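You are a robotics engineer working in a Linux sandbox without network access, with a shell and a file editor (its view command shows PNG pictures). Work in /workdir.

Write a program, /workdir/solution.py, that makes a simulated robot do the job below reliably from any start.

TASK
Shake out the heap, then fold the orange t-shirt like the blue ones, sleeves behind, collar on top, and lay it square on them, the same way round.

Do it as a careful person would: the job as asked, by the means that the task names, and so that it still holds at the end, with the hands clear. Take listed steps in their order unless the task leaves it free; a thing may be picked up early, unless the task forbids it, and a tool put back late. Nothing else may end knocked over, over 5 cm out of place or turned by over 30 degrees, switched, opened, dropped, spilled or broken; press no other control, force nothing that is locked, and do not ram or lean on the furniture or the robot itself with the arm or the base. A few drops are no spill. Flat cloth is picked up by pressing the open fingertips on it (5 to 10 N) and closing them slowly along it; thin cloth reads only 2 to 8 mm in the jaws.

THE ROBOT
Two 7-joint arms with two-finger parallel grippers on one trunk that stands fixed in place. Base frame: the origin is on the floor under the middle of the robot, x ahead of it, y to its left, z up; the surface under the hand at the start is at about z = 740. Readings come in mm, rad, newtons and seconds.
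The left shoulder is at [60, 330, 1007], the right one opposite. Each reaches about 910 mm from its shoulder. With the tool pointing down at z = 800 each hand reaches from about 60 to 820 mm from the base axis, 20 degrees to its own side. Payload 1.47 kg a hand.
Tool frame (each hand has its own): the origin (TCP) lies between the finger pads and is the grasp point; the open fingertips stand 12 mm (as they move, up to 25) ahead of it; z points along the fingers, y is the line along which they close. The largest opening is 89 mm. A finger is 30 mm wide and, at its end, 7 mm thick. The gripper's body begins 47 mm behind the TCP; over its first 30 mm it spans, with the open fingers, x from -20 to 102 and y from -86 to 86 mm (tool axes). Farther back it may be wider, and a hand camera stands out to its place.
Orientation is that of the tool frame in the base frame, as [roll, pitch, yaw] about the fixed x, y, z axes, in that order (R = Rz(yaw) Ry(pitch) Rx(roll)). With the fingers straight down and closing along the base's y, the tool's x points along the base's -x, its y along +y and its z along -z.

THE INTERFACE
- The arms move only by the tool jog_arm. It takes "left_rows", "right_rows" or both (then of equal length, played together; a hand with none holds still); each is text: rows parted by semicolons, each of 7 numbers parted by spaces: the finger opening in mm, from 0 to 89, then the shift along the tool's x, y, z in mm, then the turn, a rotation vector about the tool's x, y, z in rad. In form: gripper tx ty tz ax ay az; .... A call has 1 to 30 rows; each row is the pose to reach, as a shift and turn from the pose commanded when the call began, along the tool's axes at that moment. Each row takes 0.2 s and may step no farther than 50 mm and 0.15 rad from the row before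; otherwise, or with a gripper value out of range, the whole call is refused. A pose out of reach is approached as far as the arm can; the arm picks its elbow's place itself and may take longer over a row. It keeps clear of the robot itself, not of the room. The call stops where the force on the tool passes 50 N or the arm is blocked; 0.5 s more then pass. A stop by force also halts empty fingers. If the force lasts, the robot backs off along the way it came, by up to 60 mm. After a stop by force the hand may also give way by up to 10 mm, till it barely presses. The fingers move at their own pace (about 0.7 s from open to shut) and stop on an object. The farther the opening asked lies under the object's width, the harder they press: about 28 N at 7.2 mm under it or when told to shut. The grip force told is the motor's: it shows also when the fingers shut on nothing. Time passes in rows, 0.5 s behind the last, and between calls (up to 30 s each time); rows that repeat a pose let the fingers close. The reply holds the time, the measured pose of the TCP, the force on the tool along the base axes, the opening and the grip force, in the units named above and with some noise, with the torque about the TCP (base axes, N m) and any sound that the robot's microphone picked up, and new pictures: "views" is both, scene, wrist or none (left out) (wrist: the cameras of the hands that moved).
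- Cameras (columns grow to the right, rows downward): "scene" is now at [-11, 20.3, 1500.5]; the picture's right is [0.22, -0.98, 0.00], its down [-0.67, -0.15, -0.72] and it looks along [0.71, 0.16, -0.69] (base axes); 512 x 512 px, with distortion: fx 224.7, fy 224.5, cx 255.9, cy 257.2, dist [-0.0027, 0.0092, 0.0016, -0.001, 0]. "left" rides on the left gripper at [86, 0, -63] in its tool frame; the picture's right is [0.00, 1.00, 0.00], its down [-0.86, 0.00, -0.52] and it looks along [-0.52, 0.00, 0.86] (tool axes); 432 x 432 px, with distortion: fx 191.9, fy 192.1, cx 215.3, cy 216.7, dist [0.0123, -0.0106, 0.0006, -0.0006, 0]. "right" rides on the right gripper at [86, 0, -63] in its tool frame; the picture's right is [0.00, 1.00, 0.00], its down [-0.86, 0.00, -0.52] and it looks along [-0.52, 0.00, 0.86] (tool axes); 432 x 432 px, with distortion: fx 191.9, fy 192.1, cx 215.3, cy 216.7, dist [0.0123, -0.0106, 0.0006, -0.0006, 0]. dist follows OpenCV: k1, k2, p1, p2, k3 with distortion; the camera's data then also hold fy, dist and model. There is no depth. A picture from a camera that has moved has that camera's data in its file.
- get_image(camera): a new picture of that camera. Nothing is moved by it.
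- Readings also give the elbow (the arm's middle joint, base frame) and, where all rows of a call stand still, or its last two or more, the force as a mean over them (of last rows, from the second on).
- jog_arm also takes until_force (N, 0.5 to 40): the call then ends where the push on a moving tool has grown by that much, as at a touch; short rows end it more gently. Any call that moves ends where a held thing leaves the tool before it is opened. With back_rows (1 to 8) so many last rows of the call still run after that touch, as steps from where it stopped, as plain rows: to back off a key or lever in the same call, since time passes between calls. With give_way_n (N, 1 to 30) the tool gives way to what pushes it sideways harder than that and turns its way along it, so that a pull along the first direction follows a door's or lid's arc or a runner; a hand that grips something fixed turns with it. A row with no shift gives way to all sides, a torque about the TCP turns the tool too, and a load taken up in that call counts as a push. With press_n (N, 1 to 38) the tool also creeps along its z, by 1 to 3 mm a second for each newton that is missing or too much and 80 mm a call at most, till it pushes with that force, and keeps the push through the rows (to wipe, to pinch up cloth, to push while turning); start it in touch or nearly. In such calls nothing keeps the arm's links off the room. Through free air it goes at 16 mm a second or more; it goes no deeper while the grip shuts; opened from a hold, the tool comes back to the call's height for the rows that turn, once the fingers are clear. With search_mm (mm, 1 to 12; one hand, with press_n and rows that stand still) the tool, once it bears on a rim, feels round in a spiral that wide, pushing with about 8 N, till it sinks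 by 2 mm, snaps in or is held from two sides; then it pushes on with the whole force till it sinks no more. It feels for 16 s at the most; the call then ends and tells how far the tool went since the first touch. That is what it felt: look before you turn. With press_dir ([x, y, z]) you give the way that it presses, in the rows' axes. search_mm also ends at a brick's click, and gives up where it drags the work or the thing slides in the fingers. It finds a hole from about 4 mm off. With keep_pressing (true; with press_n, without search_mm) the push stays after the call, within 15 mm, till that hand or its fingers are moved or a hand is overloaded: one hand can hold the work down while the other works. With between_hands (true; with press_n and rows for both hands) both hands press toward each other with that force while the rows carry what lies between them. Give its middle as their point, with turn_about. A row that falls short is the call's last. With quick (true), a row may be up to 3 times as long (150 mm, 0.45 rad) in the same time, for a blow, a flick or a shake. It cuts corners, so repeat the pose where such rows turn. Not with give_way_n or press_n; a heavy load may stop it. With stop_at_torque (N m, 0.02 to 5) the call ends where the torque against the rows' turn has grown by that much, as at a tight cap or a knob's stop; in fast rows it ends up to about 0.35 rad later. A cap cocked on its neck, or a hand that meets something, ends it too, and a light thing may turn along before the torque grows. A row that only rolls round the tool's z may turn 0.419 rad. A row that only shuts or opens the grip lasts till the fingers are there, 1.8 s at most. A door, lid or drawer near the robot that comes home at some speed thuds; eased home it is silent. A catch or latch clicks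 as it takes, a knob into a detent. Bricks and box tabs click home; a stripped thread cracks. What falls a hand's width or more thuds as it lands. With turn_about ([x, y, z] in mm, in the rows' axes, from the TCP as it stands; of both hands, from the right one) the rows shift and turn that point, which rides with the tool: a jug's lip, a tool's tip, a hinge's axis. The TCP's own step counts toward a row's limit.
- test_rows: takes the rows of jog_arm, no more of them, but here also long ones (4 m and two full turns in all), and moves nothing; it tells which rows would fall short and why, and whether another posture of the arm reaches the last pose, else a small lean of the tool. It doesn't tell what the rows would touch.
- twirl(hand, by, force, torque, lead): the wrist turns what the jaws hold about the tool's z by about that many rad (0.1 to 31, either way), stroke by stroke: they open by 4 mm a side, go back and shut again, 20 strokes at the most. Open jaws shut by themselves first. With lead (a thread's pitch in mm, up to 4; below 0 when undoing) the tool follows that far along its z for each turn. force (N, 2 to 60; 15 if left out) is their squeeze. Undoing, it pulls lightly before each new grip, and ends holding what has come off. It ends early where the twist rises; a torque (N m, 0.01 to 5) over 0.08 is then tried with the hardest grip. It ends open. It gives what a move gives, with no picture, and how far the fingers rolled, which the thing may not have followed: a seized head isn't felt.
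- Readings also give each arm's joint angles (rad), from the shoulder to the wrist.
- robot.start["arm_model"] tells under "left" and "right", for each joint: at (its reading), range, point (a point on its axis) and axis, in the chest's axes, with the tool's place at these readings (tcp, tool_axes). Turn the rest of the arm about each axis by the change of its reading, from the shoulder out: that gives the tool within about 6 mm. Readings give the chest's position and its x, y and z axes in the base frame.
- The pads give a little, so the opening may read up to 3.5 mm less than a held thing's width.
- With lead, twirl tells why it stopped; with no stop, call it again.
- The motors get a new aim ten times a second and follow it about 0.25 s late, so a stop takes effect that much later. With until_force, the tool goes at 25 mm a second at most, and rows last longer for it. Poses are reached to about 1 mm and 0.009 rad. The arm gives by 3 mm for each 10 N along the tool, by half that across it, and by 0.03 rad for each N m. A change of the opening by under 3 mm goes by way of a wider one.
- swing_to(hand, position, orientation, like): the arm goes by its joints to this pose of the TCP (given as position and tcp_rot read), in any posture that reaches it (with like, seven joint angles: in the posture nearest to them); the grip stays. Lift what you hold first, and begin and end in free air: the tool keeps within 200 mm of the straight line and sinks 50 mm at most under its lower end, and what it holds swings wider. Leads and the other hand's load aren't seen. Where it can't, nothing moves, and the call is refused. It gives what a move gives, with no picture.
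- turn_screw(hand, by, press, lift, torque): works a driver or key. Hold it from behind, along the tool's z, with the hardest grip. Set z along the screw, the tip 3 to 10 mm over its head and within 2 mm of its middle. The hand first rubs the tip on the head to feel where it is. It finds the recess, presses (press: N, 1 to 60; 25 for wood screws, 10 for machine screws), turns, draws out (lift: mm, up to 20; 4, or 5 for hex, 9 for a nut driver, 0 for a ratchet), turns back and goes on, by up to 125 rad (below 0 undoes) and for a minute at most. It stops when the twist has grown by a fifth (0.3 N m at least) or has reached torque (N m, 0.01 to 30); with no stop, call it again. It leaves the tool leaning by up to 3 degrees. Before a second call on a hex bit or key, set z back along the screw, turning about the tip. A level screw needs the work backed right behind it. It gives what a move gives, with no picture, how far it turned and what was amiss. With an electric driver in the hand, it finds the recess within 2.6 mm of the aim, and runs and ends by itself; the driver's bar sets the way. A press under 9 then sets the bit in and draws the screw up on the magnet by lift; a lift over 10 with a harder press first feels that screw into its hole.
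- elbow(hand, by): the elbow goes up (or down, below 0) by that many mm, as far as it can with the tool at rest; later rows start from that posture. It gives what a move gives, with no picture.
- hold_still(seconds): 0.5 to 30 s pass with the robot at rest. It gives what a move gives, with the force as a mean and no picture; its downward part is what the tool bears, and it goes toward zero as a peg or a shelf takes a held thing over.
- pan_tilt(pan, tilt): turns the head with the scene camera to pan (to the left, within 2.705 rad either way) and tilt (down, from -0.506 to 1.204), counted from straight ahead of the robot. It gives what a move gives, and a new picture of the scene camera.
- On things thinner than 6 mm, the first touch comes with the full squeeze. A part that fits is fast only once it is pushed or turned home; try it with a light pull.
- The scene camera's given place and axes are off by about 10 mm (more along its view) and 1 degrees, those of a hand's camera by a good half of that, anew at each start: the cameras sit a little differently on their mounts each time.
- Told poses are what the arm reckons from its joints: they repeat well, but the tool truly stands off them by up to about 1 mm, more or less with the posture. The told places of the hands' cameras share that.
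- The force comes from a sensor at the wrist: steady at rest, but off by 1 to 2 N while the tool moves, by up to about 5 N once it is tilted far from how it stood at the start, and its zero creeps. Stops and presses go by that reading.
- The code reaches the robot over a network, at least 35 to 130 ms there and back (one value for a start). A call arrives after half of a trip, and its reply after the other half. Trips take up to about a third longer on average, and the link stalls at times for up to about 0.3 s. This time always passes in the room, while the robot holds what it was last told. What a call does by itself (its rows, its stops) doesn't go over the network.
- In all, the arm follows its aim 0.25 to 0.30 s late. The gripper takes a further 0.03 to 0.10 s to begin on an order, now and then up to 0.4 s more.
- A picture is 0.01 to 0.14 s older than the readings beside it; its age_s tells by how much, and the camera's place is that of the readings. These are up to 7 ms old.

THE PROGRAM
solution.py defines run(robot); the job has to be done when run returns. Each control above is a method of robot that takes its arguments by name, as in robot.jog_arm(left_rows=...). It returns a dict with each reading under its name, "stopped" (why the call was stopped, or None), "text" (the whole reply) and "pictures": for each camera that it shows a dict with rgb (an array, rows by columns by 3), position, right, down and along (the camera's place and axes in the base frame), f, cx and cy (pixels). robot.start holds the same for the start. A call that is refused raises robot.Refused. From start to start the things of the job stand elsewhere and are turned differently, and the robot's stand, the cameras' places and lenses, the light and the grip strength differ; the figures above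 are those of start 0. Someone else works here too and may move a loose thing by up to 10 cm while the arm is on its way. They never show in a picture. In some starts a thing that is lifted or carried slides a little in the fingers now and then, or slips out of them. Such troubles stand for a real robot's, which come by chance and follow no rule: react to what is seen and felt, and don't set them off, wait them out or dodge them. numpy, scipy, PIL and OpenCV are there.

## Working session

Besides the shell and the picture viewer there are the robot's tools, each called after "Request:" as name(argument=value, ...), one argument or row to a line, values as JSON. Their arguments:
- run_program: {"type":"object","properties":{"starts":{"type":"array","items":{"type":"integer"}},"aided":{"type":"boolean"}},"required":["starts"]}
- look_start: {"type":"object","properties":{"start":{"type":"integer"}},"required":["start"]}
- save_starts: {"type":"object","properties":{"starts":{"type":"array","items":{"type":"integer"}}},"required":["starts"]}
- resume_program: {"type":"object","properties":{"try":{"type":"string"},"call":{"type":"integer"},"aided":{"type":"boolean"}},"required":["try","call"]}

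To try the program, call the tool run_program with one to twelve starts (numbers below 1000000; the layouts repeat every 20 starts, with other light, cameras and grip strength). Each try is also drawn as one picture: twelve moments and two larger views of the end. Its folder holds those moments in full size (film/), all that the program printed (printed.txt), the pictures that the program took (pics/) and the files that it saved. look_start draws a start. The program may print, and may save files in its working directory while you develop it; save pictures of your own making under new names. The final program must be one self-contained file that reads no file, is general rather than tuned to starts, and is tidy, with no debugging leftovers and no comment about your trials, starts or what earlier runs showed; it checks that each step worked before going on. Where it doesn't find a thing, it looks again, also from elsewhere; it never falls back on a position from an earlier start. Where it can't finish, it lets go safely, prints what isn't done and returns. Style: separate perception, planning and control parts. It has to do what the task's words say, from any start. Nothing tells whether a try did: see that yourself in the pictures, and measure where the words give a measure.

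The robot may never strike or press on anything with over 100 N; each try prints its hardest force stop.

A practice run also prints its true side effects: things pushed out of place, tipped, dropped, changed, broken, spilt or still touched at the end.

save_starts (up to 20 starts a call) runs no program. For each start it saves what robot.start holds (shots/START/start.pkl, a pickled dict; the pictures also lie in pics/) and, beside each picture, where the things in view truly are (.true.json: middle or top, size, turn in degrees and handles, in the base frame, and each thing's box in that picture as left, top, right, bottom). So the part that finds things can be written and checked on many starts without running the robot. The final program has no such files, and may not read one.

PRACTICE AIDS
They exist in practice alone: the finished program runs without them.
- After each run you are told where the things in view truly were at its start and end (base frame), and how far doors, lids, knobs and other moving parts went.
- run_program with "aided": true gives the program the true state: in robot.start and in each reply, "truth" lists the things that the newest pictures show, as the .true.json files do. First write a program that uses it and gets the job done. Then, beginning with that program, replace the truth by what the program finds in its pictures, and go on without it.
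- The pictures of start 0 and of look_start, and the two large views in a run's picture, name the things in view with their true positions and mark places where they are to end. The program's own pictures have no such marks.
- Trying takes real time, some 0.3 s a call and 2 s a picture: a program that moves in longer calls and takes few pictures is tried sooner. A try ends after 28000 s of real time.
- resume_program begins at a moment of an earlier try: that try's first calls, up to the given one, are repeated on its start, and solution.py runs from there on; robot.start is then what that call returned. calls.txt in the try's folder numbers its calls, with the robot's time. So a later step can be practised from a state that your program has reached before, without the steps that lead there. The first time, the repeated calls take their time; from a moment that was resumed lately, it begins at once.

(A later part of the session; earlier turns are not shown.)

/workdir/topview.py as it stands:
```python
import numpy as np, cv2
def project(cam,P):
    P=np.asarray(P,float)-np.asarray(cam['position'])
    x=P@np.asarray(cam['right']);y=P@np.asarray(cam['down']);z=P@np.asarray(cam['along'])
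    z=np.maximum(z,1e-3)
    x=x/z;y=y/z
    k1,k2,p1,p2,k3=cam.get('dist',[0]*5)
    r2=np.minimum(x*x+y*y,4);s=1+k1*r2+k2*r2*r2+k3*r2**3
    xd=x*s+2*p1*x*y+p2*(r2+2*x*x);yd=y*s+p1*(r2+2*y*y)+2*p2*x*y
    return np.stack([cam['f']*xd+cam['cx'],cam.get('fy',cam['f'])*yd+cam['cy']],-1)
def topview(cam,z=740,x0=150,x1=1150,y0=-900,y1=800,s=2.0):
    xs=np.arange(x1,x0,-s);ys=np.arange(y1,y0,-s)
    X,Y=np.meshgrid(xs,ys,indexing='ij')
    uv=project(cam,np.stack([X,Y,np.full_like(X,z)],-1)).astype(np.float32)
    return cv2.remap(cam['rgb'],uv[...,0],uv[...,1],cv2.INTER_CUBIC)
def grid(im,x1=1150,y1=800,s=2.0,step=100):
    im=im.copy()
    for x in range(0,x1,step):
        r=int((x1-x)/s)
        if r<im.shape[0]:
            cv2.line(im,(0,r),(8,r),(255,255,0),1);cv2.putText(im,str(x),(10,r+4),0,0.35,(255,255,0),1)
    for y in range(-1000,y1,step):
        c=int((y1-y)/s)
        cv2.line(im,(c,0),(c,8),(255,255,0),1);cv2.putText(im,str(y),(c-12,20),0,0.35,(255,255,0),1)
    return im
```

View /workdir/pics/tv.png

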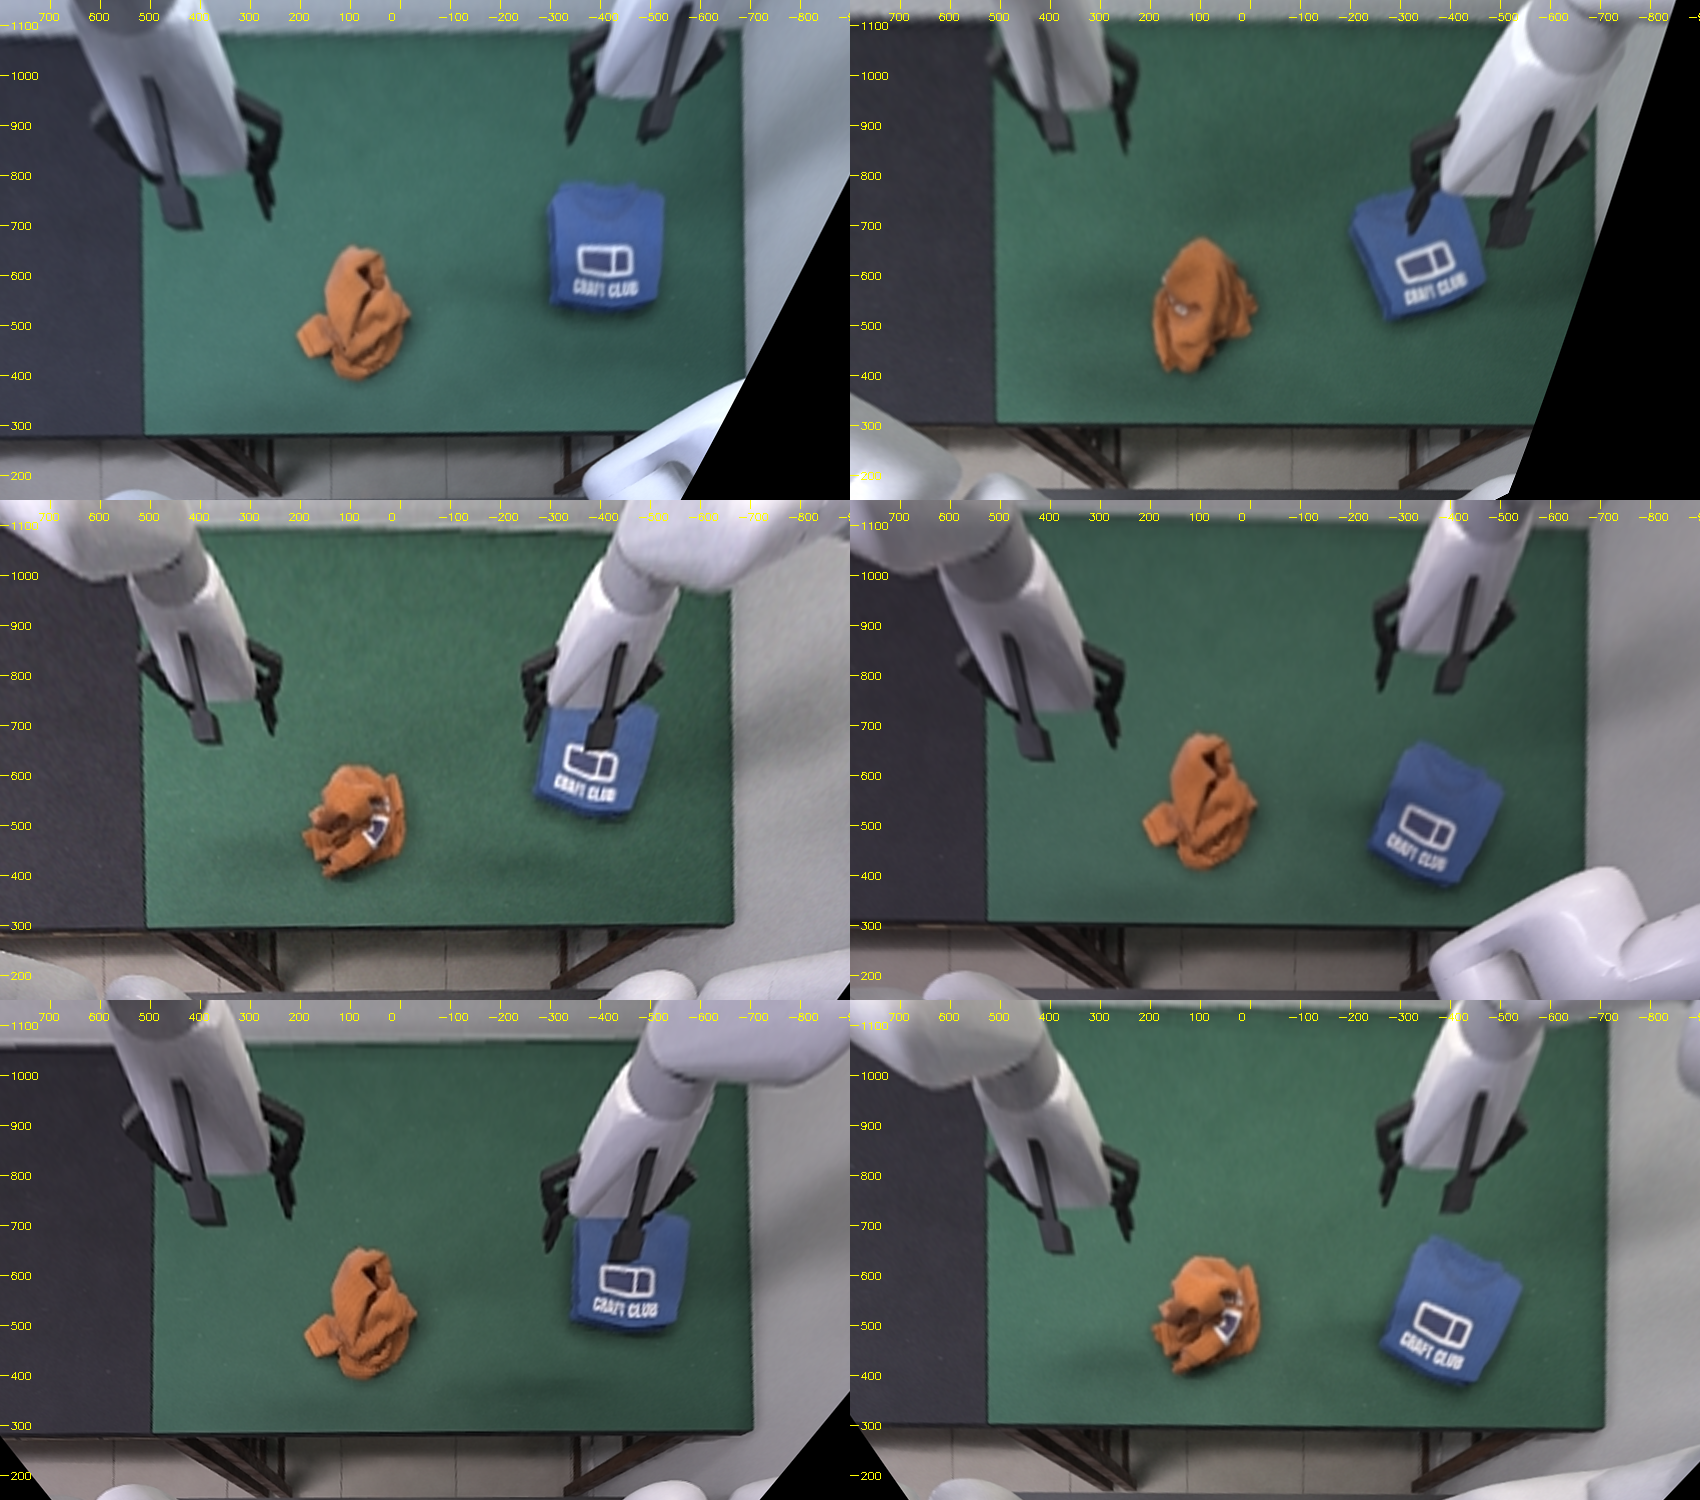

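```bash
mkdir -p /workdir/dev && cd /workdir && mv topview.py dev/ && cat > dev/lib0.py <<'E'
import time, pickle, os
import numpy as np, cv2
from scipy.spatial.transform import Rotation as Rot

HANDS=('left','right')
def down(yaw=0.0, lean=0.0, roll=0.0):
    """tool pointing down; yaw about z; lean>0 tips fingers toward yaw direction"""
    return (Rot.from_euler('z',yaw)*Rot.from_euler('x',roll)*Rot.from_euler('y',-lean)*Rot.from_matrix(np.diag([-1.,1,-1])))
class Rig:
    def __init__(s,robot):
        s.r=robot; s.last=robot.start; s.grip={h:(89.0 if s.last[h+'_width']>20 else 0.0) for h in HANDS}
        s.t0=time.time(); s.log=[]; s.n=0
    def pos(s,h): return np.array(s.last[h+'_position'],float)
    def rot(s,h): return Rot.from_euler('xyz',s.last[h+'_tcp_rot'])
    def note(s,rep,tag=''):
        if 'left_position' in rep and 'right_position' in rep: s.last=rep
        else: s.last={**s.last,**rep}
        l=s.last
        print(f"[{time.time()-s.t0:6.1f}s sim {l['time_s']:.1f}] {tag} stop={rep.get('stopped')}",*[f"{h[0]}:{np.round(l[h+'_position']).astype(int).tolist()} w{l[h+'_width']} F{l[h+'_ft_force']}" for h in HANDS],flush=True)
        return rep
    def move(s,left=None,right=None,step=45.,turn=0.14,tag='',views=None,**kw):
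        """left/right: list of (pos,rot,grip) way points (None keeps)"""
        ways={h:w for h,w in (('left',left),('right',right)) if w}
        n=max(len(w) for w in ways.values())
        cur={h:(s.pos(h),s.rot(h),s.grip[h]) for h in ways}
        path={h:[] for h in ways}
        for i in range(n):
            tg={}
            for h,w in ways.items():
                q=w[min(i,len(w)-1)]
                q=tuple(q)+(None,)*(3-len(q))
                tg[h]=tuple(c if v is None else v for c,v in zip(cur[h],q))
            st=step[i] if isinstance(step,(list,tuple)) else step
            k=max(1,*[int(np.ceil(max(np.linalg.norm(np.array(tg[h][0])-cur[h][0])/st,(cur[h][1].inv()*tg[h][1]).magnitude()/turn)-1e-6)) for h in ways])
            for h in ways:
                p0,R0,g0=cur[h];p1,R1,g1=tg[h];rv=(R0.inv()*R1).as_rotvec()
                for j in range(1,k+1):
                    path[h].append((p0+(np.array(p1)-p0)*j/k,R0*Rot.from_rotvec(rv*j/k),g1))
                cur[h]=(np.array(p1,float),R1,g1)
        m=len(next(iter(path.values())))
        for a in range(0,m,30):
            args={}
            for h in ways:
                p0,R0=s.pos(h),s.rot(h)
                args[h+'_rows']='; '.join(' '.join(f'{v:.4f}' for v in [g,*R0.inv().apply(p-p0),*(R0.inv()*R).as_rotvec()]) for p,R,g in path[h][a:a+30])
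                s.grip[h]=path[h][a:a+30][-1][2]
            if views and a+30>=m: args['views']=views
            rep=s.note(s.r.jog_arm(**args,**kw),tag)
            if rep['stopped']: break
        return rep
    def pic(s,cam,name=None):
        rep=s.r.get_image(camera=cam)
        p=rep['pictures'][cam]
        if name: pickle.dump(dict(p,truth=rep.get('truth'),state={k:v for k,v in s.last.items() if k not in('pictures','text')}),open(name+'.pkl','wb'))
        print(f'[{time.time()-s.t0:6.1f}s] pic',cam,name,[t for t in rep.get('truth',[]) if 'orange' in t['name']] if isinstance(rep.get('truth'),list) else rep.get('truth'))
        return p
E
cat > dev/e1.py <<'E'
def run(robot):
    g=Rig(robot)
    print(os.getcwd(), os.cpu_count())
    print(robot.start.get('truth'))
    rep=robot.pan_tilt(pan=0.0,tilt=0.9); g.note(rep,'pan')
    print(rep['text'])
    g.move(left=[([450,90,950],down(),60)],right=[([560,-400,900],down(0,-0.3),89)],tag='above')
    g.pic('right','pile'); g.pic('left','heap')
    rep=g.move(left=[([505,90,870],down(),60)],right=[([400,-500,1100],down(),89)],tag='above')
    rep=g.move(left=[([505,90,790],down(),60)],tag='down')
    print(rep['text'])
    rep=g.move(left=[(None,None,0)],tag='shut')
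    print(rep['text'])
    g.move(left=[([505,90,1150],down(),0)],tag='lift')
    g.pic('scene','hang1')
    rep=g.move(left=[([520,90,1400],down(0,1.2),0)],tag='lift')
    print(rep['text'])
    g.pic('scene','hang2')
    g.pic('left','hang2l')
E
cat dev/lib0.py dev/e1.py > solution.py
```

```text
(no output)
```

Request:
run_program(
  starts=[0],
  aided=true,
)

```text
start 0: the program ran to its end; ended at 16 s after 12 calls; force stops 0; side effects: tee is still touched; picture: runs/002_start0/film.png
truly, at the start (base frame, mm): orange club t-shirt middle [505.0, 71.0, 777.0], its own corners (two of the hem, then the upper outer ends) [[517.0, 3.0, 742.0], [487.0, 48.0, 742.0], [495.0, 181.0, 741.0], [568.0, 57.0, 745.0]], the middle of its top edge [512.0, 107.0, 797.0], 16% lying open; folded club t-shirt middle [642.0, -403.0, 771.0], turned -92.0 degrees; folded club t-shirt middle [648.0, -403.0, 750.0], turned -93.0 degrees
truly, at the end (base frame, mm): orange club t-shirt middle [572.0, 87.0, 1292.0], its own corners (two of the hem, then the upper outer ends) [[575.0, 36.0, 1055.0], [612.0, 141.0, 1147.0], [600.0, 156.0, 1327.0], [649.0, 94.0, 1222.0]], the middle of its top edge [540.0, 93.0, 1395.0], 10% lying open; folded club t-shirt middle [642.0, -403.0, 771.0], turned -92.0 degrees; folded club t-shirt middle [648.0, -403.0, 750.0], turned -93.0 degrees
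.9
right_gripper_force: 0.0
right_joint angles: [-2.016, 0.922, 2.206, 1.915, -0.723, 1.819, -2.911]
right_elbow: [6.3, -542.2, 1209.1]
left joints allow a turn about the tool's z of: [0.349, -6.283]
chest position: [-0.1, -0.0, 1007.0]
chest axes: [[1.0, 0.0, 0.0], [0.0, 1.0, 0.0], [0.0, 0.0, 1.0]]
head pan, tilt: [0.0, 0.901]
[  49.2s sim 12.8] lift stop=None l:[505, 90, 1149] w10.5 F[-0.8, -0.2, -0.4] r:[400, -502, 1101] w88.9 F[-0.1, -0.3, -0.2]
[  51.2s] pic scene hang1 [{'name': 'orange club t-shirt', 'centre': [520.0, 89.0, 1007.0], 'corners': [[448.0, 34.0, 828.0], [573.0, 16.0, 832.0], [599.0, 125.0, 906.0], [452.0, 135.0, 1029.0]], 'top_z': 1165.0, 'own_corners': [[538.0, 41.0, 764.0], [515.0, 126.0, 870.0], [511.0, 145.0, 1025.0], [592.0, 123.0, 908.0]], 'lies_open': 0.11, 'neck': [508.0, 93.0, 1129.0]}]
[  67.8s sim 15.6] lift stop=None l:[520, 90, 1400] w10.5 F[0.0, -0.2, -0.2] r:[400, -502, 1101] w88.9 F[0.4, -0.2, -0.1]
time_s: 15.6
left_position: [520.4, 90.5, 1400.2]
left_tcp_rot: [-3.133, 1.197, -3.138]
left_ft_force: [0.0, -0.2, -0.2]
left_ft_torque: [0.03, 0.13, 0.05]
left_width: 10.5
left_gripper_force: 25.2
left_joint angles: [1.168, -0.339, -0.333, 1.663, -1.052, 1.005, -2.133]
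left_elbow: [55.9, 383.1, 1299.9]
right_position: [400.4, -502.0, 1101.0]
right_tcp_rot: [-3.139, -0.005, 3.141]
right_ft_force: [0.4, -0.2, -0.1]
right_ft_torque: [0.04, 0.05, -0.01]
right_width: 88.9
right_gripper_force: 0.0
right_joint angles: [-2.016, 0.922, 2.206, 1.915, -0.723, 1.82, -2.911]
right_elbow: [6.3, -542.2, 1209.1]
left joints allow a turn about the tool's z of: [0.873, -5.236]
chest position: [-0.1, -0.0, 1007.0]
chest axes: [[1.0, 0.0, 0.0], [0.0, 1.0, 0.0], [0.0, 0.0, 1.0]]
head pan, tilt: [0.0, 0.901]
[  69.8s] pic scene hang2 [{'name': 'orange club t-shirt', 'centre': [572.0, 87.0, 1292.0], 'corners': [[491.0, 108.0, 1344.0], [569.0, 1.0, 1128.0], [656.0, 93.0, 1221.0], [590.0, 165.0, 1310.0]], 'top_z': 1436.0, 'own_corners': [[569.0, 35.0, 1055.0], [611.0, 138.0, 1146.0], [599.0, 156.0, 1328.0], [649.0, 95.0, 1222.0]], 'lies_open': 0.1, 'neck': [540.0, 93.0, 1395.0]}]
[  71.5s] pic left hang2l [{'name': 'orange club t-shirt', 'centre': [572.0, 87.0, 1292.0], 'corners': [[491.0, 108.0, 1344.0], [573.0, 1.0, 1127.0], [657.0, 92.0, 1221.0], [591.0, 164.0, 1310.0]], 'top_z': 1435.0, 'own_corners': [[574.0, 36.0, 1055.0], [611.0, 140.0, 1147.0], [600.0, 156.0, 1327.0], [649.0, 94.0, 1222.0]], 'lies_open': 0.1, 'neck': [540.0, 93.0, 1395.0]}]
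```

```bash
cd /workdir; ls -R runs/002_start0 | head -50; cut -c1-250 runs/002_start0/printed.txt | grep -v '^left\|^right\|^chest\|^head'; cat runs/002_start0/calls.txt | cut -c1-200
```

```text
runs/002_start0:
calls.txt
film
film.png
hang1.pkl
hang2.pkl
hang2l.pkl
heap.pkl
pics
pile.pkl
printed.txt
solution.py

runs/002_start0/film:
00_0s.png
01_1s.png
02_1s.png
03_7s.png
04_7s.png
05_13s.png
06_13s.png
07_13s.png
08_13s.png
09_16s.png
10_16s.png
11_16s.png

runs/002_start0/pics:
000_left.json
000_left.png
000_right.json
000_right.png
000_scene.json
000_scene.png
001_scene.json
001_scene.png
003_right.json
003_right.png
004_left.json
004_left.png
011_scene.json
011_scene.png
013_scene.json
013_scene.png
014_left.json
014_left.png
/workdir/runs/002_start0 2
[{'name': 'orange club t-shirt', 'centre': [505.0, 71.0, 777.0], 'corners': [[398.0, 69.0, 743.0], [525.0, -28.0, 754.0], [599.0, 85.0, 802.0], [484.0, 195.0, 751.0]], 'top_z': 859.0, 'own_corners': [[517.0, 3.0, 742.0], [487.0, 48.0, 742.0], [495.0,
[   1.3s sim 1.2] pan stop=None l:[418, 197, 1083] w88.9 F[-0.1, 0.2, -0.1] r:[585, -274, 1008] w88.9 F[0.1, -0.2, -0.2]
time_s: 1.2
[   2.4s sim 3.5] above stop=None l:[450, 90, 950] w60.1 F[-0.3, -0.4, -0.2] r:[560, -398, 900] w88.9 F[0.1, -0.3, 0.1]
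[   3.1s] pic right pile [{'name': 'orange club t-shirt', 'centre': [505.0, 71.0, 777.0], 'corners': [[398.0, 69.0, 743.0], [525.0, -28.0, 754.0], [599.0, 85.0, 802.0], [484.0, 195.0, 751.0]], 'top_z': 859.0, 'own_corners': [[517.0, 3.0, 742.0], [487
[   3.6s] pic left heap [{'name': 'orange club t-shirt', 'centre': [505.0, 71.0, 777.0], 'corners': [[398.0, 69.0, 743.0], [525.0, -28.0, 754.0], [599.0, 85.0, 802.0], [484.0, 195.0, 751.0]], 'top_z': 859.0, 'own_corners': [[517.0, 3.0, 742.0], [487.
[   6.3s sim 6.8] above stop=None l:[505, 90, 870] w60.1 F[-0.4, -0.2, -0.1] r:[400, -502, 1101] w88.9 F[0.1, -0.4, -0.3]
[  11.3s sim 7.8] down stop=None l:[506, 90, 791] w60.1 F[-0.6, -0.5, 1.5] r:[400, -502, 1101] w88.9 F[0.1, 0.0, -0.2]
time_s: 7.8
[  32.6s sim 10.4] shut stop=None l:[505, 90, 791] w10.9 F[0.1, 0.0, 2.2] r:[400, -502, 1101] w88.9 F[0.0, -0.2, -0.1]
time_s: 10.4
[  49.2s sim 12.8] lift stop=None l:[505, 90, 1149] w10.5 F[-0.8, -0.2, -0.4] r:[400, -502, 1101] w88.9 F[-0.1, -0.3, -0.2]
[  51.2s] pic scene hang1 [{'name': 'orange club t-shirt', 'centre': [520.0, 89.0, 1007.0], 'corners': [[448.0, 34.0, 828.0], [573.0, 16.0, 832.0], [599.0, 125.0, 906.0], [452.0, 135.0, 1029.0]], 'top_z': 1165.0, 'own_corners': [[538.0, 41.0, 764.0],
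[  67.8s sim 15.6] lift stop=None l:[520, 90, 1400] w10.5 F[0.0, -0.2, -0.2] r:[400, -502, 1101] w88.9 F[0.4, -0.2, -0.1]
time_s: 15.6
[  69.8s] pic scene hang2 [{'name': 'orange club t-shirt', 'centre': [572.0, 87.0, 1292.0], 'corners': [[491.0, 108.0, 1344.0], [569.0, 1.0, 1128.0], [656.0, 93.0, 1221.0], [590.0, 165.0, 1310.0]], 'top_z': 1436.0, 'own_corners': [[569.0, 35.0, 1055.
[  71.5s] pic left hang2l [{'name': 'orange club t-shirt', 'centre': [572.0, 87.0, 1292.0], 'corners': [[491.0, 108.0, 1344.0], [573.0, 1.0, 1127.0], [657.0, 92.0, 1221.0], [591.0, 164.0, 1310.0]], 'top_z': 1435.0, 'own_corners': [[574.0, 36.0, 1055.
1 1.2 s pan_tilt
2 3.5 s jog_arm
3 3.6 s get_image
4 3.7 s get_image
5 6.8 s jog_arm
6 7.8 s jog_arm
7 10.4 s jog_arm
8 12.8 s jog_arm
9 12.9 s get_image
10 15.6 s jog_arm
11 15.7 s get_image
12 15.8 s get_image
```

View /workdir/runs/002_start0/film.png

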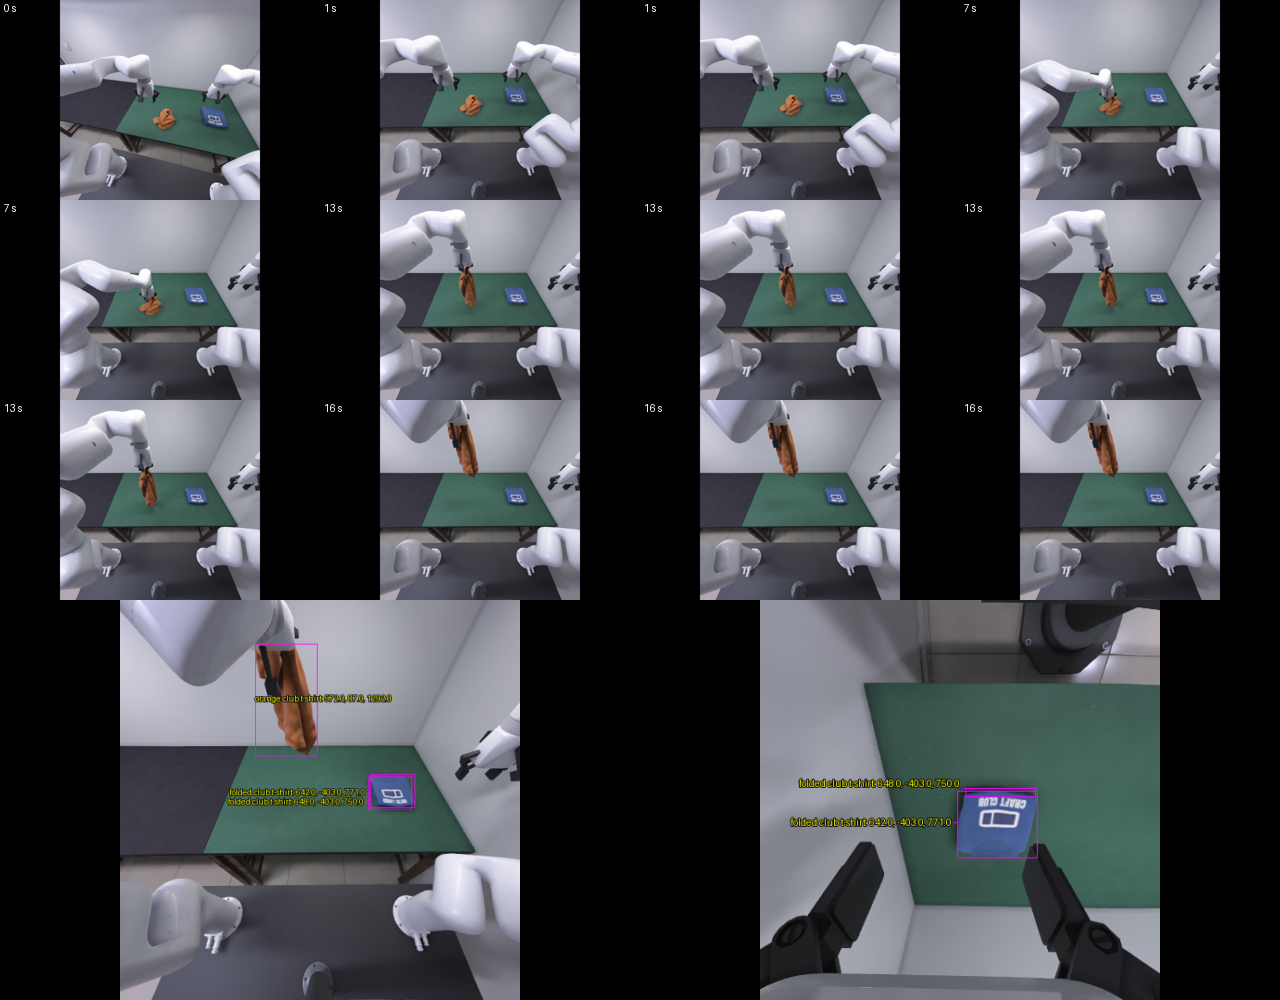

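```bash
cd /workdir; cat > dev/mont.py <<'E'
import sys,cv2,numpy as np
# usage: mont.py out cols size files...
out,cols,size=sys.argv[1],int(sys.argv[2]),int(sys.argv[3])
ims=[]
for f in sys.argv[4:]:
    im=cv2.imread(f)
    h,w=im.shape[:2];s=size/max(h,w)
    im=cv2.resize(im,(int(w*s),int(h*s)),interpolation=cv2.INTER_CUBIC if s>1 else cv2.INTER_AREA)
    cv2.putText(im,'/'.join(f.split('/')[-1:])[:-4],(4,14),0,0.45,(0,255,255),1)
    ims.append(im)
H=max(i.shape[0] for i in ims);W=max(i.shape[1] for i in ims)
ims=[cv2.copyMakeBorder(i,0,H-i.shape[0],0,W-i.shape[1],0) for i in ims]
while len(ims)%cols: ims.append(np.zeros_like(ims[0]))
cv2.imwrite(out,np.vstack([np.hstack(ims[i:i+cols]) for i in range(0,len(ims),cols)]))
E
R=runs/002_start0/pics; python3 dev/mont.py pics/m.png 2 700 $R/003_right.png $R/004_left.png $R/011_scene.png $R/013_scene.png
```

```text
(no output)
```

View /workdir/pics/m.png

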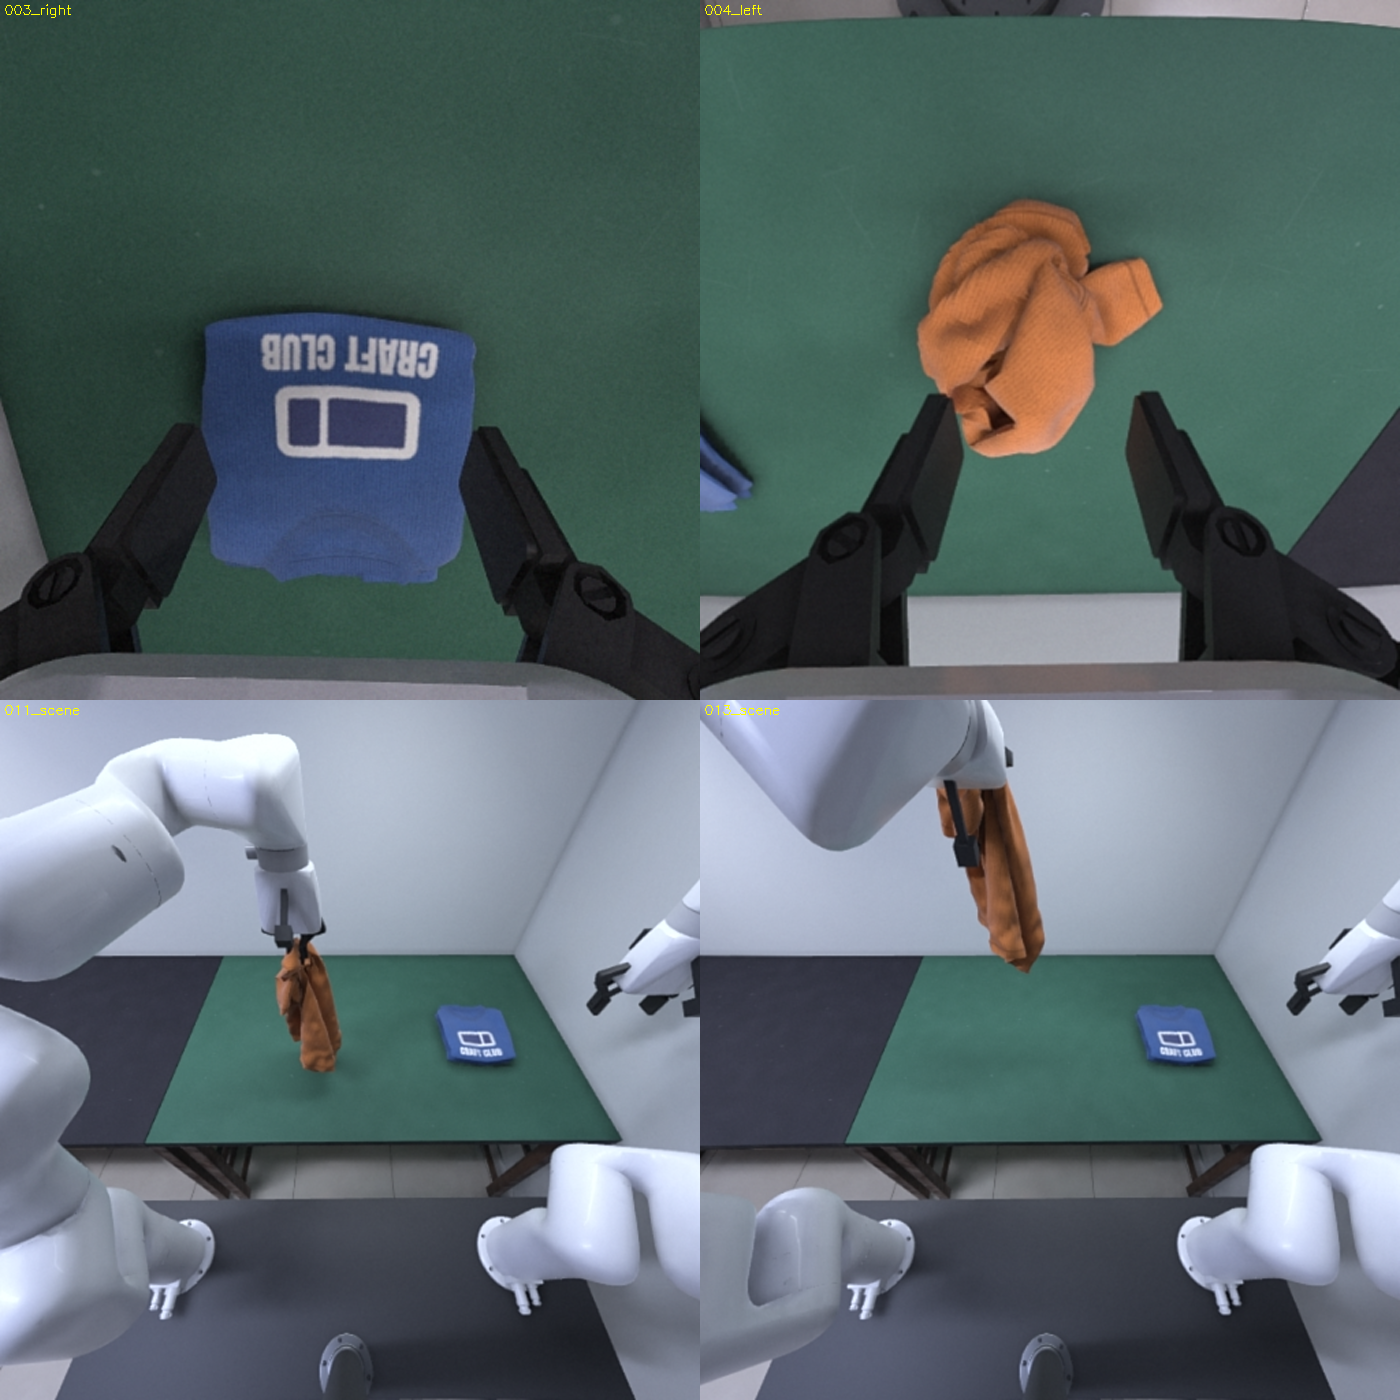

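```bash
cd /workdir; cat > dev/lib1.py <<'E'
TABLE=740.
SH={'left':np.array([60,330,1007.]),'right':np.array([60,-330,1007.])}
SG={'left':1,'right':-1}
def project(cam,P):
    P=np.asarray(P,float)-np.asarray(cam['position'])
    x=P@np.asarray(cam['right']);y=P@np.asarray(cam['down']);z=P@np.asarray(cam['along'])
    bad=z<1e-3
    z=np.maximum(z,1e-3);x=x/z;y=y/z
    k1,k2,p1,p2,k3=cam.get('dist',[0]*5)
    r2=np.minimum(x*x+y*y,4);s=1+k1*r2+k2*r2*r2+k3*r2**3
    xd=x*s+2*p1*x*y+p2*(r2+2*x*x);yd=y*s+p1*(r2+2*y*y)+2*p2*x*y
    uv=np.stack([cam['f']*xd+cam['cx'],cam.get('fy',cam['f'])*yd+cam['cy']],-1)
    uv[bad]=-1000
    return np.clip(uv,-1e4,1e4)
def rays(cam,uv):
    K=np.array([[cam['f'],0,cam['cx']],[0,cam.get('fy',cam['f']),cam['cy']],[0,0,1]])
    n=cv2.undistortPoints(np.asarray(uv,np.float64).reshape(-1,1,2),K,np.asarray(cam['dist'],float)).reshape(-1,2)
    return n[:,:1]*np.asarray(cam['right'])+n[:,1:]*np.asarray(cam['down'])+np.asarray(cam['along'])
def onplane(cam,uv,z):
    d=rays(cam,uv);p=np.asarray(cam['position'])
    return p+d*((z-p[2])/d[:,2:])
def orange(rgb):
    r,g,b=[rgb[...,i].astype(np.float32) for i in range(3)]
    m=((r>1.25*g)&(r>1.6*b)&(r>60)&(g>0.9*b)).astype(np.uint8)
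    n,l,st,_=cv2.connectedComponentsWithStats(m)
    if n<2: return m
    return (l==1+np.argmax(st[1:,4])).astype(np.uint8)
def cloth_pts(cam,z=TABLE+4):
    v,u=np.nonzero(orange(cam['rgb']))
    return onplane(cam,np.c_[u,v],z)
def wrist_reach(h,p,R):
    z=R.apply([0,0,1]);q=np.asarray(p)-246.6*z-SH[h];a=q@z
    return np.hypot(np.linalg.norm(q-a*z)-76,a)
def aim(h,p,yaw,lean=0.0,lim=620):
    """tool down with yaw, leaned away from the shoulder as little as needed"""
    d=np.asarray(p,float)[:2]-SH[h][:2];d/=np.linalg.norm(d)
    for a in np.arange(lean,1.6,0.03):
        R=Rot.from_rotvec(a*np.array([d[1],-d[0],0]))*down(yaw)
        if wrist_reach(h,p,R)<lim: break
    return R
def at(h,p,yaw,grip=None,lean=0.0): return (np.array(p,float),aim(h,p,yaw,lean),grip)
def tee(rep):
    return [t for t in rep['truth'] if 'orange' in t['name']][0]
def pinch(g,targets,w=40,force=7):
    """targets: hand -> (xy,yaw)"""
    g.move(**{h:[at(h,[*xy,TABLE+70],yaw,w),at(h,[*xy,TABLE+36],yaw,w)] for h,(xy,yaw) in targets.items()},tag='over')
    g.move(**{h:[(None,None,w)]*4 for h in targets},tag='press',press_n=force)
    g.move(**{h:[(None,None,v) for v in np.linspace(w,0,7)[1:]]+[(None,None,0)] for h in targets},tag='close',press_n=force)
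E
cat > dev/e2.py <<'E'
def look(g,name):
    rep=g.r.get_image(camera='scene');p=rep['pictures']['scene']
    t=tee(rep);print(name,t['own_corners'],t['neck'],t['lies_open'])
    pickle.dump(dict(p,truth=t,state={k:v for k,v in g.last.items() if k not in('pictures','text')}),open(name+'.pkl','wb'))
    return p,t
def run(robot):
    g=Rig(robot)
    c=tee(robot.start)['centre']
    g.note(robot.pan_tilt(pan=0.0,tilt=0.75),'pan')
    Y={'left':1.57,'right':-1.57}
    g.move(left=[at('left',[c[0],c[1],900],Y['left'],60),at('left',[c[0],c[1],795],Y['left'],60)],right=[at('right',[420,-300,1000],Y['right'],40)],tag='down')
    g.move(left=[(None,None,v) for v in (40,20,0,0)]+[at('left',[480,60,1000],Y['left'],0),at('left',[480,60,1300],Y['left'],0)],tag='lift')
    a,b='left','right'
    for k in range(2):
        p,t=look(g,f'hang{k}')
        low=min(t['own_corners'],key=lambda q:q[2]); H=g.pos(a); L=H[2]-low[2]; print('len',L)
        s=SG[a]
        g.move(**{a:[at(a,[480,-s*30,TABLE+L+5],Y[a]),at(a,[480,s*130,TABLE+L-130],Y[a]),at(a,[480,s*300,TABLE+L-220],Y[a])],b:[at(b,[480,-s*130,920],Y[b],40)]},step=35,tag='lay')
        p,t=look(g,f'lay{k}')
        w=g.pic(b,f'layw{k}')
        P=cloth_pts(w);P=P[np.hypot(P[:,0]-480,P[:,1])<300]
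        tip=P[np.argsort(s*P[:,1])[:20]].mean(0)
        near=P[np.hypot(*(P[:,:2]-tip[:2]).T)<50].mean(0); d=(near-tip)[:2]; d/=np.linalg.norm(d)
        print('tip',tip,d)
        xy=tip[:2]+d*25
        pinch(g,{b:(xy,Y[b])})
        g.pic(b,f'pinch{k}')
        if k==0:
            g.move(**{a:[(None,None,50),(None,None,50),at(a,[430,s*330,1100],Y[a],40),at(a,[430,s*330,1100],Y[a],40)],b:[at(b,[*xy,800],Y[b]),at(b,[*xy,850],Y[b]),at(b,[480,-s*60,1050],Y[b]),at(b,[480,-s*60,1370],Y[b])]},tag='lift')
            a,b=b,a
    D=L-60
    g.move(**{h:[at(h,[520,SG[h]*D/2,1150],Y[h])] for h in HANDS},tag='both')
    look(g,'two0')
    g.move(**{h:[at(h,[520,SG[h]*(D/2+60),1150],Y[h])] for h in HANDS},until_force=4,step=5,tag='stretch')
    look(g,'two1')
E
cat dev/lib0.py dev/lib1.py dev/e2.py > solution.py
```

```text
(no output)
```

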